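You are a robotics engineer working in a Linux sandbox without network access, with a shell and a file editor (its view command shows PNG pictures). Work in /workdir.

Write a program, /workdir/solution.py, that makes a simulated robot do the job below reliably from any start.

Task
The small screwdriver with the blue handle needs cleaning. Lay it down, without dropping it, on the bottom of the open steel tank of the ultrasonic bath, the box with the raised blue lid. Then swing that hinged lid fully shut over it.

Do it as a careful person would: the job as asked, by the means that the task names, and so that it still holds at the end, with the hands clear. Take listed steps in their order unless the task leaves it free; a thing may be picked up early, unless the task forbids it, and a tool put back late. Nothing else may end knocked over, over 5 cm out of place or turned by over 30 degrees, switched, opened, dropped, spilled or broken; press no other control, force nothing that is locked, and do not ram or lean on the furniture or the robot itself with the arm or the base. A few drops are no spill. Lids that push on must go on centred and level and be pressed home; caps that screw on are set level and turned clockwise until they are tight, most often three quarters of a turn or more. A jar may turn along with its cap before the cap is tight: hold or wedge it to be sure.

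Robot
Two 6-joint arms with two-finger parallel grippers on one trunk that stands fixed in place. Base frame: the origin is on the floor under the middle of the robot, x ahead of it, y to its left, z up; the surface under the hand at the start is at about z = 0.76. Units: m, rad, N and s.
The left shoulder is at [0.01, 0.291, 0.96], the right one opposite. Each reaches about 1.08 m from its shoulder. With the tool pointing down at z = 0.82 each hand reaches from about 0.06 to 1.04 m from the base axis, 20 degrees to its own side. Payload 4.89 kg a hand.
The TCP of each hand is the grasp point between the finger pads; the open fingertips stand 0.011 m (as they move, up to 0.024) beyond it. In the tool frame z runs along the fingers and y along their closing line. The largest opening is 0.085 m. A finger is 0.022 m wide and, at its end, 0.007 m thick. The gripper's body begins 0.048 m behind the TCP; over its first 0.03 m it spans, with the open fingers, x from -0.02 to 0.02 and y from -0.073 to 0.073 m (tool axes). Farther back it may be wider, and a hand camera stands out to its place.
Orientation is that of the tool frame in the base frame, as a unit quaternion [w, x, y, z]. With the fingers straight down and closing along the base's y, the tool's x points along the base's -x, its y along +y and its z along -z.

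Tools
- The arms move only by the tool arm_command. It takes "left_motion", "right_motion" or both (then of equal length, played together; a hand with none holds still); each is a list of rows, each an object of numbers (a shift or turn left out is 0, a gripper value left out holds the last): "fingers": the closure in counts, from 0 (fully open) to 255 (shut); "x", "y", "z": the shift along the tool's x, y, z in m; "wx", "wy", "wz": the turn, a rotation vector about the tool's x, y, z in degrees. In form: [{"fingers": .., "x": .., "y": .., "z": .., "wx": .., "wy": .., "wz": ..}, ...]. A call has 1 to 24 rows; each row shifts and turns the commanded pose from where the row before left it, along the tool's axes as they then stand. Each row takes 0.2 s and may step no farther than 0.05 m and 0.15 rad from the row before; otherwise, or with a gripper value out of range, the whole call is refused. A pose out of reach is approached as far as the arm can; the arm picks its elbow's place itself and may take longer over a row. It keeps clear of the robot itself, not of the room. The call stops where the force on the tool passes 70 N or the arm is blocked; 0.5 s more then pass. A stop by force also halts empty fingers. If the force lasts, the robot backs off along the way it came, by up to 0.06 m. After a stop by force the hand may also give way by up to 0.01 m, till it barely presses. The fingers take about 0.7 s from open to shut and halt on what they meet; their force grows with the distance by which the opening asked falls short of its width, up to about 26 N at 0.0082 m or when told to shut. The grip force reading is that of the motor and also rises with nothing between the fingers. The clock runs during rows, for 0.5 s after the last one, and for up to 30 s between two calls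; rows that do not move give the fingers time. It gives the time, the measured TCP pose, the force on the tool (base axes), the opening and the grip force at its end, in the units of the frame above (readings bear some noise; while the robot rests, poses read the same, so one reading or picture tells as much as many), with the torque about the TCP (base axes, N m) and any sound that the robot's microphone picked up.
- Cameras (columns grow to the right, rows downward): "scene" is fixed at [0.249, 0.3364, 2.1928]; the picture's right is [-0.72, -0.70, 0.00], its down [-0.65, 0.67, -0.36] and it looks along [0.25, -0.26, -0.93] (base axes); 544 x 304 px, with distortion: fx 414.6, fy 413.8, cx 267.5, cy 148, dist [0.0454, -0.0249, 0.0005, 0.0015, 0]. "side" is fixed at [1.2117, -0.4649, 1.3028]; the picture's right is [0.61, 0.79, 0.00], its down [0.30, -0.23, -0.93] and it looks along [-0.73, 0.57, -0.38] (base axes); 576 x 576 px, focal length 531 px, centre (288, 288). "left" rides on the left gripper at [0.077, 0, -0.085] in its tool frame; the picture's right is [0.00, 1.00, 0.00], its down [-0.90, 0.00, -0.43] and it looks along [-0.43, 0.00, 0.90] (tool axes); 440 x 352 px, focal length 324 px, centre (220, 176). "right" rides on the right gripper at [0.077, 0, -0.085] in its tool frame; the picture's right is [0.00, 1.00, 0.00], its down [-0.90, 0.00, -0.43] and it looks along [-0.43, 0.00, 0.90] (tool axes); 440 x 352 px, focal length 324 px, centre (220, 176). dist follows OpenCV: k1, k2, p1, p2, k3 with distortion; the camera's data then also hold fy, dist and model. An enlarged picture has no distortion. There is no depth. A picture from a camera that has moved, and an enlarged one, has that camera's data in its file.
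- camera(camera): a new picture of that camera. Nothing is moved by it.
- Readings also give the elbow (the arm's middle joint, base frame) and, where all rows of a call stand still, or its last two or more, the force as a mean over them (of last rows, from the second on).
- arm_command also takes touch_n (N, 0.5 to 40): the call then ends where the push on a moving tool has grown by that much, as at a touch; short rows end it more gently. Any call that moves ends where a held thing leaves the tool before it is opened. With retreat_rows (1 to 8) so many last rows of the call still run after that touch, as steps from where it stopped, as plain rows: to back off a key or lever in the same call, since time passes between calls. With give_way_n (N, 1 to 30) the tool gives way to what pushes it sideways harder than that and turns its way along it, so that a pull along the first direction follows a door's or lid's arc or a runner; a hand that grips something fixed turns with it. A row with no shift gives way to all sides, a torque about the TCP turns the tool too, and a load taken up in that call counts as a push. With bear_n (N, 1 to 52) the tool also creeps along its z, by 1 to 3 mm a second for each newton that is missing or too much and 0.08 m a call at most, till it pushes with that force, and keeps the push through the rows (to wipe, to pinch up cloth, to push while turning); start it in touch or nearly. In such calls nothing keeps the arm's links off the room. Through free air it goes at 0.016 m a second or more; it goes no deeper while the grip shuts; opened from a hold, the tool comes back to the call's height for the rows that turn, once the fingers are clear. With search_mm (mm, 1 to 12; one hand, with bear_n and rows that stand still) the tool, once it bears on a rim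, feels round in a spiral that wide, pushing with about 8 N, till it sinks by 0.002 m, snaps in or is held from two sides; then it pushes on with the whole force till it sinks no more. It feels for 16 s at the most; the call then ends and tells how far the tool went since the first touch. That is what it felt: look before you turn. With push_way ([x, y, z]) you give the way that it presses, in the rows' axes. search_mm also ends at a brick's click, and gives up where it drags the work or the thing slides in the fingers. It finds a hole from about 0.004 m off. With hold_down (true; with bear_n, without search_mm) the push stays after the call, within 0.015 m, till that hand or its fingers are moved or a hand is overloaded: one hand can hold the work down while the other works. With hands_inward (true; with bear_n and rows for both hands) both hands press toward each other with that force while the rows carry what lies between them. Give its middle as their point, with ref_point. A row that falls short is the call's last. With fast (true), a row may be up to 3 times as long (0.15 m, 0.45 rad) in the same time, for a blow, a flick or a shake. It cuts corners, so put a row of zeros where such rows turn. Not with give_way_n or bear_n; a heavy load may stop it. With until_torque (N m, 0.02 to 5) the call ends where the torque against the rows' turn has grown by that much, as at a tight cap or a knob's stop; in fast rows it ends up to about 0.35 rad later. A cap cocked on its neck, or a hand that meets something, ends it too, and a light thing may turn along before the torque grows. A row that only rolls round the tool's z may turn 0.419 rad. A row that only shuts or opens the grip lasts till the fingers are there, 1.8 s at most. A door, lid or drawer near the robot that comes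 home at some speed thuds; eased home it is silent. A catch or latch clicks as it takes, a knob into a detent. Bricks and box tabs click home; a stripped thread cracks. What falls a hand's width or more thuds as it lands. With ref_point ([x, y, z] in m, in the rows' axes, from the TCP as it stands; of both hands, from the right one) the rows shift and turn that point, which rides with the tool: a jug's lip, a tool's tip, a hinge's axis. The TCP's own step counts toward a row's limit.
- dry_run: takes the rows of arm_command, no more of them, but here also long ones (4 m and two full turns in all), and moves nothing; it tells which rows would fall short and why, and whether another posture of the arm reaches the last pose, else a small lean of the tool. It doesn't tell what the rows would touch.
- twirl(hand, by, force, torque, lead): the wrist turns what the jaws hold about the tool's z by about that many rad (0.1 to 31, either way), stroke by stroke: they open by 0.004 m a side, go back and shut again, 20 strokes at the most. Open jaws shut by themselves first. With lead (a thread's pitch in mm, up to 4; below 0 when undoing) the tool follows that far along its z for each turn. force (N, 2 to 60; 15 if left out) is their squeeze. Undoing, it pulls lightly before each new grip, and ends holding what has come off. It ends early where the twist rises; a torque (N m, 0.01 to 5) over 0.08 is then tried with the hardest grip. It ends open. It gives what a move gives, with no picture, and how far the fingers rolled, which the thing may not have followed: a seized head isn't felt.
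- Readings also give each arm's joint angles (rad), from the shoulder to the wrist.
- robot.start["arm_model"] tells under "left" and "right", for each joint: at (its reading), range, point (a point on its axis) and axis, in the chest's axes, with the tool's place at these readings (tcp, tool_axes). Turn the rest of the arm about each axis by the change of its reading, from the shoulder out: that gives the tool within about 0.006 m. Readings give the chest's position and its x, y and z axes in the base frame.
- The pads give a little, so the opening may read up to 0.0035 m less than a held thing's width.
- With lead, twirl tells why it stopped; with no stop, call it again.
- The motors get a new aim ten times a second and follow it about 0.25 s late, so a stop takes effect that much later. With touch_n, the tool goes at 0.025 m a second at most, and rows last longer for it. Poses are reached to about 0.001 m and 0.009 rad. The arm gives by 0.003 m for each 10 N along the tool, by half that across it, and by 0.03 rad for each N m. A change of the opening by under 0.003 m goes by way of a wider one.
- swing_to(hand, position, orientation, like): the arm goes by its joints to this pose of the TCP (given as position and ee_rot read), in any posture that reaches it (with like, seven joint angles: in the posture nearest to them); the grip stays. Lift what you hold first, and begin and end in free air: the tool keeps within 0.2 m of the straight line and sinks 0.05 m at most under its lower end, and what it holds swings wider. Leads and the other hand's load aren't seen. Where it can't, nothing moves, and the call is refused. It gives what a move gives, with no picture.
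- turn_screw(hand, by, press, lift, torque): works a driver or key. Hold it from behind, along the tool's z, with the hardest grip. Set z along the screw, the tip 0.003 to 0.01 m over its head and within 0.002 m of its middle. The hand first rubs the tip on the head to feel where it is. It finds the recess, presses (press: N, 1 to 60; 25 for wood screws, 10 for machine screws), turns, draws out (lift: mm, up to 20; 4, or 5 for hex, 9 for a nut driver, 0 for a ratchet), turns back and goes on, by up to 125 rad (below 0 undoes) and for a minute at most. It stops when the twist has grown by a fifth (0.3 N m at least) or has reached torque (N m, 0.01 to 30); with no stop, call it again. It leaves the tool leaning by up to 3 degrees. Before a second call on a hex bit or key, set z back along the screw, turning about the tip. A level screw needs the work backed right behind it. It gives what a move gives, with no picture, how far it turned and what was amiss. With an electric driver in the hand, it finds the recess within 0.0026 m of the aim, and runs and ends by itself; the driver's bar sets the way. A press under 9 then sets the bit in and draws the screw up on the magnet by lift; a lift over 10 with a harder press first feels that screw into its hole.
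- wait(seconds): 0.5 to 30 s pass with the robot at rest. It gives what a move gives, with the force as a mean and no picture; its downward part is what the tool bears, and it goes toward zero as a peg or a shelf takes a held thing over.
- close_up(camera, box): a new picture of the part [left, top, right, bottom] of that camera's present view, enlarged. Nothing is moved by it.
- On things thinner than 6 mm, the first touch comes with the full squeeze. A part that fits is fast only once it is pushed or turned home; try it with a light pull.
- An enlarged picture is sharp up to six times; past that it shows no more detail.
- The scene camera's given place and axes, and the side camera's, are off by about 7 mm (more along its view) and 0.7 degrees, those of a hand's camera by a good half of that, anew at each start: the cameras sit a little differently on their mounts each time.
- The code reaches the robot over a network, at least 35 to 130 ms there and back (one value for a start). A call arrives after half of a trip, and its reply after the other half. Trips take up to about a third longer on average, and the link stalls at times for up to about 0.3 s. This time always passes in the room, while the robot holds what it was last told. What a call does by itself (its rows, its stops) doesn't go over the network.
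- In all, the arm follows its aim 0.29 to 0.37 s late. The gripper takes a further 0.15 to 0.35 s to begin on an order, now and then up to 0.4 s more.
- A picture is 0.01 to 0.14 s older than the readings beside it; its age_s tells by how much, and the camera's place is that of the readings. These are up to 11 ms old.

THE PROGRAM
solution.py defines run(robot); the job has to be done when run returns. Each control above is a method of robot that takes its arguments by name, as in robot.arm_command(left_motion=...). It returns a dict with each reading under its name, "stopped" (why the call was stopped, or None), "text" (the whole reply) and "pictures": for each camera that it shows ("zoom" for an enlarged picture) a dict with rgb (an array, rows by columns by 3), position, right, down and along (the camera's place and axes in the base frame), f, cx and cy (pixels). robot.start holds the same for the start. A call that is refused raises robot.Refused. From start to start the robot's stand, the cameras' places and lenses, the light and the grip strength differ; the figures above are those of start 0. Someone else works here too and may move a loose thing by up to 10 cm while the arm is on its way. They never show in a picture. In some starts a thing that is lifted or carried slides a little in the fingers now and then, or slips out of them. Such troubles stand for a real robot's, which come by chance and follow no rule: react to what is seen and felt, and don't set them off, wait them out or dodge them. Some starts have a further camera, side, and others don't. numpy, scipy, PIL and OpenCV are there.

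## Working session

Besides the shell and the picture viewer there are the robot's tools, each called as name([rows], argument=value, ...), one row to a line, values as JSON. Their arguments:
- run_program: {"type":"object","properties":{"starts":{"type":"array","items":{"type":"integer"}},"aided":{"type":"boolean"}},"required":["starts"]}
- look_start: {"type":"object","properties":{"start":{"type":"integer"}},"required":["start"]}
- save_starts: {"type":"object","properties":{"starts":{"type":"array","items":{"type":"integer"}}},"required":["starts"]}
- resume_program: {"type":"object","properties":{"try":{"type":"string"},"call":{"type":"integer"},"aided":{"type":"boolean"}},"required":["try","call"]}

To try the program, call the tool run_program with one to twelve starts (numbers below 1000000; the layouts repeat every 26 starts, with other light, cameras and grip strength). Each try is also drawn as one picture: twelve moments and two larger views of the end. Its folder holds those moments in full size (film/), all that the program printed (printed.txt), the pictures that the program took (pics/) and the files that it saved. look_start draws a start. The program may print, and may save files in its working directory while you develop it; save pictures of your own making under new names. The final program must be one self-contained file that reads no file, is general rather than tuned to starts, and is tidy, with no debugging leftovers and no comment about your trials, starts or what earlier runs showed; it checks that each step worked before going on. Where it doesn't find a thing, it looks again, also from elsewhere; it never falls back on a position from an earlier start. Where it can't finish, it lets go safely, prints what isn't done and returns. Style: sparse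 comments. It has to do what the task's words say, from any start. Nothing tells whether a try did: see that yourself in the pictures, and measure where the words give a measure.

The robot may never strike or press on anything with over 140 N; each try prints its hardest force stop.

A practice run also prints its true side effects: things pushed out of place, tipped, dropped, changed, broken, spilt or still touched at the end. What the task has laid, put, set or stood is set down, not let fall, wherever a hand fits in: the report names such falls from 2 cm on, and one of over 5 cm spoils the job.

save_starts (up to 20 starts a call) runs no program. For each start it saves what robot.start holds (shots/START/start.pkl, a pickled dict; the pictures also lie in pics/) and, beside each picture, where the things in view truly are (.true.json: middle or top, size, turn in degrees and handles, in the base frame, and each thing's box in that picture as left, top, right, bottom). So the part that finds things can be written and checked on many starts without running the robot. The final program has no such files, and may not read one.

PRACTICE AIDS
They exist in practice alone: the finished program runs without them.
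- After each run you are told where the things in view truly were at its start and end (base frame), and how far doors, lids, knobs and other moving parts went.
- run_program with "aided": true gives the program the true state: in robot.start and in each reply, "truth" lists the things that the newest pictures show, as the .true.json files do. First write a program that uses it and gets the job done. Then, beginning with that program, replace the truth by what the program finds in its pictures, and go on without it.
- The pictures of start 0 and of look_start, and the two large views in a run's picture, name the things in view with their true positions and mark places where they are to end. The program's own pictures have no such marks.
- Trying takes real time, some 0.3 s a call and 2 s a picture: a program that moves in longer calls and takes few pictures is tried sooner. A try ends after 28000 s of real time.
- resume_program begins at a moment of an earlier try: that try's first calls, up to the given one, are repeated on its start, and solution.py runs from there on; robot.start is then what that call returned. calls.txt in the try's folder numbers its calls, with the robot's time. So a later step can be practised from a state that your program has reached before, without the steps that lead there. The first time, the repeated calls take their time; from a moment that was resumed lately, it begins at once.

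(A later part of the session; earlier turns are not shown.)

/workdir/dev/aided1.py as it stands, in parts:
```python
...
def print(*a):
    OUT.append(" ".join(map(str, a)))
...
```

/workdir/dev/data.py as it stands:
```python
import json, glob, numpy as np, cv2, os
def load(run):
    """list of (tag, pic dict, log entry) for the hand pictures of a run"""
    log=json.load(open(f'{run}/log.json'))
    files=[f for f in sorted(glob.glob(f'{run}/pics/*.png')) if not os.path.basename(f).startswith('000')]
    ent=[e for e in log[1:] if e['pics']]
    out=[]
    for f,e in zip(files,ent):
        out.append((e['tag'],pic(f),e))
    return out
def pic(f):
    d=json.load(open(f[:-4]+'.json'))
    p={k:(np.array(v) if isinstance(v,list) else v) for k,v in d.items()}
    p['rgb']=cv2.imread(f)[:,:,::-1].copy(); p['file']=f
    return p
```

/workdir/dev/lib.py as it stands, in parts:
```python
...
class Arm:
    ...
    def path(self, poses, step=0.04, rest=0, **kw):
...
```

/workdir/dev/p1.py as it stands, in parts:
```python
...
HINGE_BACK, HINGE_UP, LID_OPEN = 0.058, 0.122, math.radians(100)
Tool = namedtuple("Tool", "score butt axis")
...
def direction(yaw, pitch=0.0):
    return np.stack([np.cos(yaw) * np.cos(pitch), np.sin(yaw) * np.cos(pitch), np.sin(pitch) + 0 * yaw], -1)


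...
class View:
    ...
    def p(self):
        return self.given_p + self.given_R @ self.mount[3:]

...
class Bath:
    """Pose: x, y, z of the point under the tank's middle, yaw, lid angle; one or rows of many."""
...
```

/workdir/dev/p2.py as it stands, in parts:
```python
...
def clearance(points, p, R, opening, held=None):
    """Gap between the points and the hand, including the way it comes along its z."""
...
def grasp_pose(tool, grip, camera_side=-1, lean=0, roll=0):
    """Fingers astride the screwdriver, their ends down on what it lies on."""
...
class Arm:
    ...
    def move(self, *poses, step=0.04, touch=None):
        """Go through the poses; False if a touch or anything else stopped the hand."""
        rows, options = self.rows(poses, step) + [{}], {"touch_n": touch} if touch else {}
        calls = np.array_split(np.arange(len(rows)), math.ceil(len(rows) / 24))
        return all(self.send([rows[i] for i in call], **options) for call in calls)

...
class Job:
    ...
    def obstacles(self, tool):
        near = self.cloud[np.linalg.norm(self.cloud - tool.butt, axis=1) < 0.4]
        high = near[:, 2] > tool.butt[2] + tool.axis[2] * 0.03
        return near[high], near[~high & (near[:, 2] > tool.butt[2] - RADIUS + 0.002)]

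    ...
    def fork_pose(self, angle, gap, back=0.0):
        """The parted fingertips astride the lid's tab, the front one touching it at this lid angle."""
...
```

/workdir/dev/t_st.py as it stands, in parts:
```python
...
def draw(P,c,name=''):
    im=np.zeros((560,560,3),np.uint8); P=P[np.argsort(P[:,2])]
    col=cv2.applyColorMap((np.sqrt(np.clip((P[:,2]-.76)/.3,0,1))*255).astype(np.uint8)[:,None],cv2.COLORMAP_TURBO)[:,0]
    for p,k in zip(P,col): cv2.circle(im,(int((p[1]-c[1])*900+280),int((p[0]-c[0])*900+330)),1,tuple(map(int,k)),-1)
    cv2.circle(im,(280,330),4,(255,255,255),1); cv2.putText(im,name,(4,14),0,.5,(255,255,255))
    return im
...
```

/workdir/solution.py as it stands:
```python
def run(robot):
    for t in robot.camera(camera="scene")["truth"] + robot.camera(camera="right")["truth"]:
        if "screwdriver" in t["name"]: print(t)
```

resume_program(try="009_start0", call=101, aided=true)

```text
start 0: the program ran to its end; ended at 268 s after 2 calls; force stops 0; side effects: none; picture: runs/011_start0/film.png
truly, at the start (base frame, m): stubby screwdriver middle [0.744, 0.389, 0.768], turned 142.0 degrees; bath tank top [0.56, -0.208, 0.814], turned -180.0 degrees; bath lid middle [0.56, -0.277, 0.941], turned to 100.0 degrees (shut 0.0, open 100.0); ultrasonic bath plug middle [0.33, -0.338, 0.84], turned -180.0 degrees; start button middle [0.505, -0.132, 0.813], slid to -0.0 (shut 0.0, open 0.002); ultrasonic bath middle [0.56, -0.192, 0.82], turned -180.0 degrees; measuring jug middle [0.29, -0.19, 0.832], turned 90.0 degrees; ultrasonic bath cord middle [0.389, -0.293, 0.771]
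truly, at the end (base frame, m): stubby screwdriver middle [0.585, -0.217, 0.822], turned -33.0 degrees; bath lid middle [0.56, -0.205, 0.883], turned to -0.0 degrees (shut 0.0, open 100.0); start button middle [0.505, -0.132, 0.813], slid to -0.0 (shut 0.0, open 0.002); ultrasonic bath middle [0.56, -0.192, 0.82], turned -180.0 degrees; sponge middle [0.78, -0.15, 0.776]; test weight middle [0.67, 0.09, 0.781], turned -90.0 degrees; ultrasonic bath cord middle [0.389, -0.293, 0.771]; measuring jug middle [0.29, -0.19, 0.832], turned 90.0 degrees; test weight middle [0.67, 0.145, 0.787], turned -90.0 degrees; ultrasonic bath plug middle [0.33, -0.338, 0.84], turned -180.0 degrees; test lead middle [0.804, 0.144, 0.764]; test lead socket middle [0.506, 0.418, 0.78], turned -30.0 degrees; phone middle [0.655, 0.265, 0.797], turned 90.0 degrees; charging power bank middle [0.641, 0.273, 0.776], turned 90.0 degrees; charging button middle [0.571, 0.312, 0.794], slid to -0.0 (shut 0.0, open 0.002); isolator switch middle [0.97, -0.255, 0.829], turned to -45.0 degrees (shut -45.0, open 45.0)
truly, parts that move: bath lid turns from 0 (shut) to 100 (open) degrees: 100 at the start, -0 to 100 on the way, -0 at the end; start button slides from 0 (shut) to 2 (open) mm: -0 at the start, -0 to -0 on the way, -0 at the end; charging button slides from 0 (shut) to 2 (open) mm: -0 at the start, -0 to -0 on the way, -0 at the end; isolator switch turns from -45 (shut) to 45 (open) degrees: -45 at the start, -45 to -45 on the way, -45 at the end
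{'name': 'stubby screwdriver', 'centre': [0.585, -0.217, 0.822], 'size': [0.116, 0.018, 0.016], 'yaw': -33.0, 'tilt': 0, 'foot_top_z': [0.814, 0.83]}
{'name': 'stubby screwdriver', 'centre': [0.585, -0.217, 0.822], 'size': [0.116, 0.018, 0.016], 'yaw': -33.0, 'tilt': 0, 'foot_top_z': [0.814, 0.83]}
```

```bash
cd /workdir; cat > dev/x1.py <<'E'

def run(robot):
    job = Job(robot); arm = job.placer = job.arms[1]
    job.bath = Bath([0.5605, -0.2076, 0.7605, math.radians(-0.1), LID_OPEN])
    out = []
    for a0, a1 in zip(np.arange(5, -3, -1.0), np.arange(4, -4, -1.0)):
        arm.move(*(job.fork_pose(a, 0.026) for a in np.linspace(a0, a1, 5)[1:]), touch=6)
        d = arm.readings
        T = {t["name"]: t for t in robot.camera(camera="scene")["truth"]}
        out.append(f"{a1} {arm.p.round(4)} F {d['right_ft_force']} lid {T['bath lid']['now']} sd {T.get('stubby screwdriver', {}).get('centre')} {[l for l in d['text'].split(chr(10)) if 'heard' in l]}")
    print("\n".join(out))
E
cat dev/p1.py dev/p2.py dev/x1.py > solution.py
```

```text
(no output)
```

resume_program(try="009_start0", call=100, aided=true)

```text
start 0: the program ran to its end; ended at 277 s after 16 calls; force stops 0; side effects: none; picture: runs/012_start0/film.png
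truly, at the start (base frame, m): stubby screwdriver middle [0.744, 0.389, 0.768], turned 142.0 degrees; bath tank top [0.56, -0.208, 0.814], turned -180.0 degrees; bath lid middle [0.56, -0.277, 0.941], turned to 100.0 degrees (shut 0.0, open 100.0); ultrasonic bath plug middle [0.33, -0.338, 0.84], turned -180.0 degrees; start button middle [0.505, -0.132, 0.813], slid to -0.0 (shut 0.0, open 0.002); ultrasonic bath middle [0.56, -0.192, 0.82], turned -180.0 degrees; measuring jug middle [0.29, -0.19, 0.832], turned 90.0 degrees; ultrasonic bath cord middle [0.389, -0.293, 0.771]
truly, at the end (base frame, m): stubby screwdriver middle [0.585, -0.217, 0.822], turned -33.0 degrees; bath lid middle [0.56, -0.205, 0.883], turned to -0.0 degrees (shut 0.0, open 100.0); start button middle [0.505, -0.132, 0.813], slid to -0.0 (shut 0.0, open 0.002); ultrasonic bath middle [0.56, -0.192, 0.82], turned -180.0 degrees; sponge middle [0.78, -0.15, 0.776]; test weight middle [0.67, 0.09, 0.781], turned -90.0 degrees; ultrasonic bath cord middle [0.389, -0.293, 0.771]; measuring jug middle [0.29, -0.19, 0.832], turned 90.0 degrees; ultrasonic bath plug middle [0.33, -0.338, 0.84], turned -180.0 degrees; test weight middle [0.67, 0.145, 0.787], turned -90.0 degrees; test lead middle [0.804, 0.144, 0.764]; test lead socket middle [0.506, 0.418, 0.78], turned -30.0 degrees; phone middle [0.655, 0.265, 0.797], turned 90.0 degrees; charging power bank middle [0.641, 0.273, 0.776], turned 90.0 degrees; charging button middle [0.571, 0.312, 0.794], slid to -0.0 (shut 0.0, open 0.002); isolator switch middle [0.97, -0.255, 0.829], turned to -45.0 degrees (shut -45.0, open 45.0)
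truly, parts that move: bath lid turns from 0 (shut) to 100 (open) degrees: 100 at the start, -0 to 100 on the way, -0 at the end; start button slides from 0 (shut) to 2 (open) mm: -0 at the start, -0 to -0 on the way, -0 at the end; charging button slides from 0 (shut) to 2 (open) mm: -0 at the start, -0 to -0 on the way, -0 at the end; isolator switch turns from -45 (shut) to 45 (open) degrees: -45 at the start, -45 to -45 on the way, -45 at the end
4.0 [ 0.5615 -0.1249  0.9092] F [0.3, 0.4, -0.8] lid 3.6 sd [0.559, -0.202, 0.822] []
3.0 [ 0.5607 -0.127   0.9072] F [0.9, -0.1, -0.2] lid 3.2 sd [0.559, -0.202, 0.822] []
2.0 [ 0.5616 -0.126   0.9061] F [-0.2, 0.7, -1.4] lid 2.4 sd [0.559, -0.202, 0.822] []
1.0 [ 0.5607 -0.1255  0.9029] F [-0.3, 1.1, -1.6] lid 1.0 sd [0.559, -0.202, 0.822] []
0.0 [ 0.5585 -0.1256  0.9007] F [0.1, 0.3, 0.1] lid 0.1 sd [0.559, -0.202, 0.822] []
-1.0 [ 0.5608 -0.1264  0.8989] F [0.4, -0.1, 0.4] lid -0.0 sd [0.559, -0.202, 0.822] []
-2.0 [ 0.5614 -0.1258  0.8961] F [-0.2, -0.4, -0.6] lid -0.0 sd [0.585, -0.217, 0.822] []
-3.0 [ 0.561  -0.1264  0.8937] F [-0.5, -0.3, 0.7] lid -0.0 sd [0.585, -0.217, 0.822] []
```

```bash
cd /workdir; python - <<'E'
import json,numpy as np
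for run in ['runs/005_start0']+[f'runs/006_start{s}' for s in range(1,9)]:
    L=json.load(open(run+'/log.json')); i=[k for k,e in enumerate(L) if e['tag']=='check'][0]
    print(run,L[i]['sd']['centre'],L[-1]['sd']['centre'],L[-1]['lid']['now'], [l.strip() for l in open(run+'/out.txt') if 'heard' in l or 'MOVED' in l])
E
cat runs/012_start0/calls.txt | tail -18 | tr '\n' ';'
```

```text
99 257.7 s arm_command;100 262.1 s arm_command;101 263.9 s arm_command;102 264.0 s camera;103 265.8 s arm_command;104 265.9 s camera;105 267.7 s arm_command;106 267.8 s camera;107 269.6 s arm_command;108 269.7 s camera;109 271.4 s arm_command;110 271.5 s camera;111 273.3 s arm_command;112 273.5 s camera;113 275.3 s arm_command;114 275.4 s camera;115 277.2 s arm_command;116 277.2 s camera;Traceback (most recent call last):
  File "<stdin>", line 4, in <module>
FileNotFoundError: [Errno 2] No such file or directory: 'runs/005_start0/out.txt'
```

```bash
cd /workdir; python - <<'E'
import json,numpy as np,os
for run in ['runs/005_start0']+[f'runs/006_start{s}' for s in range(1,9)]:
    L=json.load(open(run+'/log.json')); i=[k for k,e in enumerate(L) if e['tag']=='check'][0]
    f=run+'/out.txt' if os.path.exists(run+'/out.txt') else run+'/printed.txt'
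    print(run,L[i]['sd']['centre'],L[-1]['sd']['centre'],L[-1]['lid']['now'],round(L[-1]['t']), [l.strip() for l in open(f) if 'heard' in l or 'MOVED' in l])
E
```

```text
runs/005_start0 [0.558, -0.194, 0.822] [0.558, -0.194, 0.822] -0.0 153 ['MOVED usb plug [0.507, 0.286, 0.764] [0.686, 0.381, 0.764] 17.7', 'MOVED usb plug [0.686, 0.381, 0.764] [0.507, 0.286, 0.764] 29.7', 'MOVED usb plug [0.507, 0.286, 0.764] [0.686, 0.381, 0.764] 29.7', 'MOVED banana plug [0.614, 0.536, 0.765] [0.598, 0.535, 0.765] 29.7', 'MOVED banana plug [0.598, 0.535, 0.765] [0.614, 0.536, 0.765] 29.7', 'MOVED banana plug [0.614, 0.536, 0.765] [0.598, 0.535, 0.765] 31.8', 'MOVED banana plug [0.598, 0.535, 0.765] [0.614, 0.536, 0.765] 33.5', 'MOVED banana plug [0.614, 0.536, 0.765] [0.598, 0.535, 0.765] 33.5', 'MOVED banana plug [0.598, 0.535, 0.765] [0.614, 0.536, 0.765] 40.5', 'MOVED screw cover [0.736, 0.466, 0.763] [0.734, 0.45, 0.763] 40.5', 'MOVED screw cover [0.734, 0.45, 0.763] [0.736, 0.466, 0.763] 40.5', 'MOVED screw cover [0.736, 0.466, 0.763] [0.734, 0.45, 0.763] 44.8', 'MOVED screw cover [0.734, 0.45, 0.763] [0.736, 0.466, 0.763] 44.8', 'MOVED screw cover [0.736, 0.466, 0.763] [0.734, 0.45, 0.763] 44.8', 'MOVED screw cover [0.734, 0.45, 0.763] [0.736, 0.466, 0.763] 44.8', 'MOVED screw cover [0.736, 0.466, 0.763] [0.734, 0.45, 0.763] 48.7', 'MOVED screw cover [0.734, 0.45, 0.763] [0.736, 0.466, 0.763] 48.7', 'MOVED screw cover [0.736, 0.466, 0.763] [0.734, 0.45, 0.763] 49.7', 'MOVED screw cover [0.734, 0.45, 0.763] [0.736, 0.466, 0.763] 49.7', 'MOVED screw cover [0.736, 0.466, 0.763] [0.734, 0.45, 0.763] 51.4', 'MOVED screw cover [0.734, 0.45, 0.763] [0.736, 0.466, 0.763] 51.4', 'MOVED screw cover [0.736, 0.466, 0.763] [0.734, 0.45, 0.763] 51.4', 'MOVED screw cover [0.734, 0.45, 0.763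] [0.736, 0.466, 0.763] 54.6', 'MOVED screw cover [0.736, 0.466, 0.763] [0.734, 0.45, 0.763] 56.7', 'MOVED usb plug [0.687, 0.381, 0.764] [0.507, 0.286, 0.764] 56.7', 'MOVED screw cover [0.734, 0.45, 0.763] [0.736, 0.466, 0.763] 56.7', 'MOVED usb plug [0.507, 0.286, 0.764] [0.687, 0.381, 0.764] 59.4', 'MOVED usb plug [0.687, 0.381, 0.764] [0.507, 0.286, 0.764] 61.4', 'heard: thud 148.3']
runs/006_start1 [0.558, -0.296, 0.822] [0.558, -0.296, 0.822] -0.0 150 []
runs/006_start2 [0.559, -0.244, 0.822] [0.559, -0.244, 0.822] -0.0 161 ['heard: thud 156.7']
runs/006_start3 [0.56, -0.194, 0.822] [0.56, -0.194, 0.822] -0.0 163 []
runs/006_start4 [0.561, -0.292, 0.822] [0.561, -0.292, 0.822] -0.0 159 []
runs/006_start5 [0.56, -0.245, 0.822] [0.56, -0.245, 0.822] -0.0 161 ['MOVED bath tank [0.56, -0.258, 0.814] [0.56, -0.254, 0.831] 123.4', 'MOVED bath tank [0.56, -0.254, 0.831] [0.571, -0.251, 0.814] 125.1']
runs/006_start6 [0.557, -0.195, 0.822] [0.557, -0.195, 0.822] -0.0 158 []
runs/006_start7 [0.558, -0.292, 0.822] [0.558, -0.292, 0.822] -0.0 153 ['heard: thud 148.8']
runs/006_start8 [0.558, -0.245, 0.822] [0.558, -0.245, 0.822] -0.0 164 []
```

```bash
cd /workdir
cat dev/p1.py dev/p2.py > dev/full.py; cat > dev/t_g.py <<'E'
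import sys,time; sys.path.insert(0,'dev')
from full import *
from t_st import draw
C=np.load(sys.argv[1]+'/cloud.npy'); print(C.shape)
mid=np.array(eval(sys.argv[2])); ax=direction(np.radians(float(sys.argv[3]))); tool=Tool(1,mid-ax*.058,ax)
j=Job.__new__(Job); j.cloud=C
high,low=j.obstacles(tool); print(len(high),len(low)); t0=time.time()
for grip in (0.026,0.036,0.07):
  for side in (1,-1):
    print(grip,side,[[round(clearance(high,*grasp_pose(tool,grip,side,lean,roll)[:3])*1000) for roll in (-12,0,12)] for lean in (-30,-15,0,15,30,40)])
print(time.time()-t0)
cv2.imwrite('dev/a.png',np.hstack([draw(C,np.array([.68,.3])),draw(C,np.array([.56,-.1]))]))
E
python dev/t_g.py runs/009_start0 "[0.7458,0.3886,0.7687]" 142
```

```text
(21537, 3)
8818 7879
0.026 1 [[-37, -41, -37], [-30, -40, -37], [-40, -39, -41], [-21, -24, -28], [6, -2, -6], [9, 6, 14]]
0.026 -1 [[-25, -24, -19], [-28, -25, -25], [-41, -39, -40], [-37, -40, -30], [-37, -41, -37], [-45, -55, -48]]
0.036 1 [[-38, -40, -37], [-30, -41, -40], [-34, -41, -40], [-15, -20, -25], [15, 5, 3], [17, 14, 14]]
0.036 -1 [[-25, -22, -13], [-25, -24, -25], [-40, -41, -34], [-40, -41, -30], [-37, -40, -38], [-44, -54, -46]]
0.07 1 [[-40, -40, -40], [-39, -39, -40], [-16, -24, -25], [0, 0, -3], [-1, -2, -3], [-2, -4, -5]]
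0.07 -1 [[-9, -3, -1], [-25, -24, -22], [-25, -25, -25], [-40, -39, -39], [-40, -40, -40], [-47, -50, -51]]
1.4318616390228271
```

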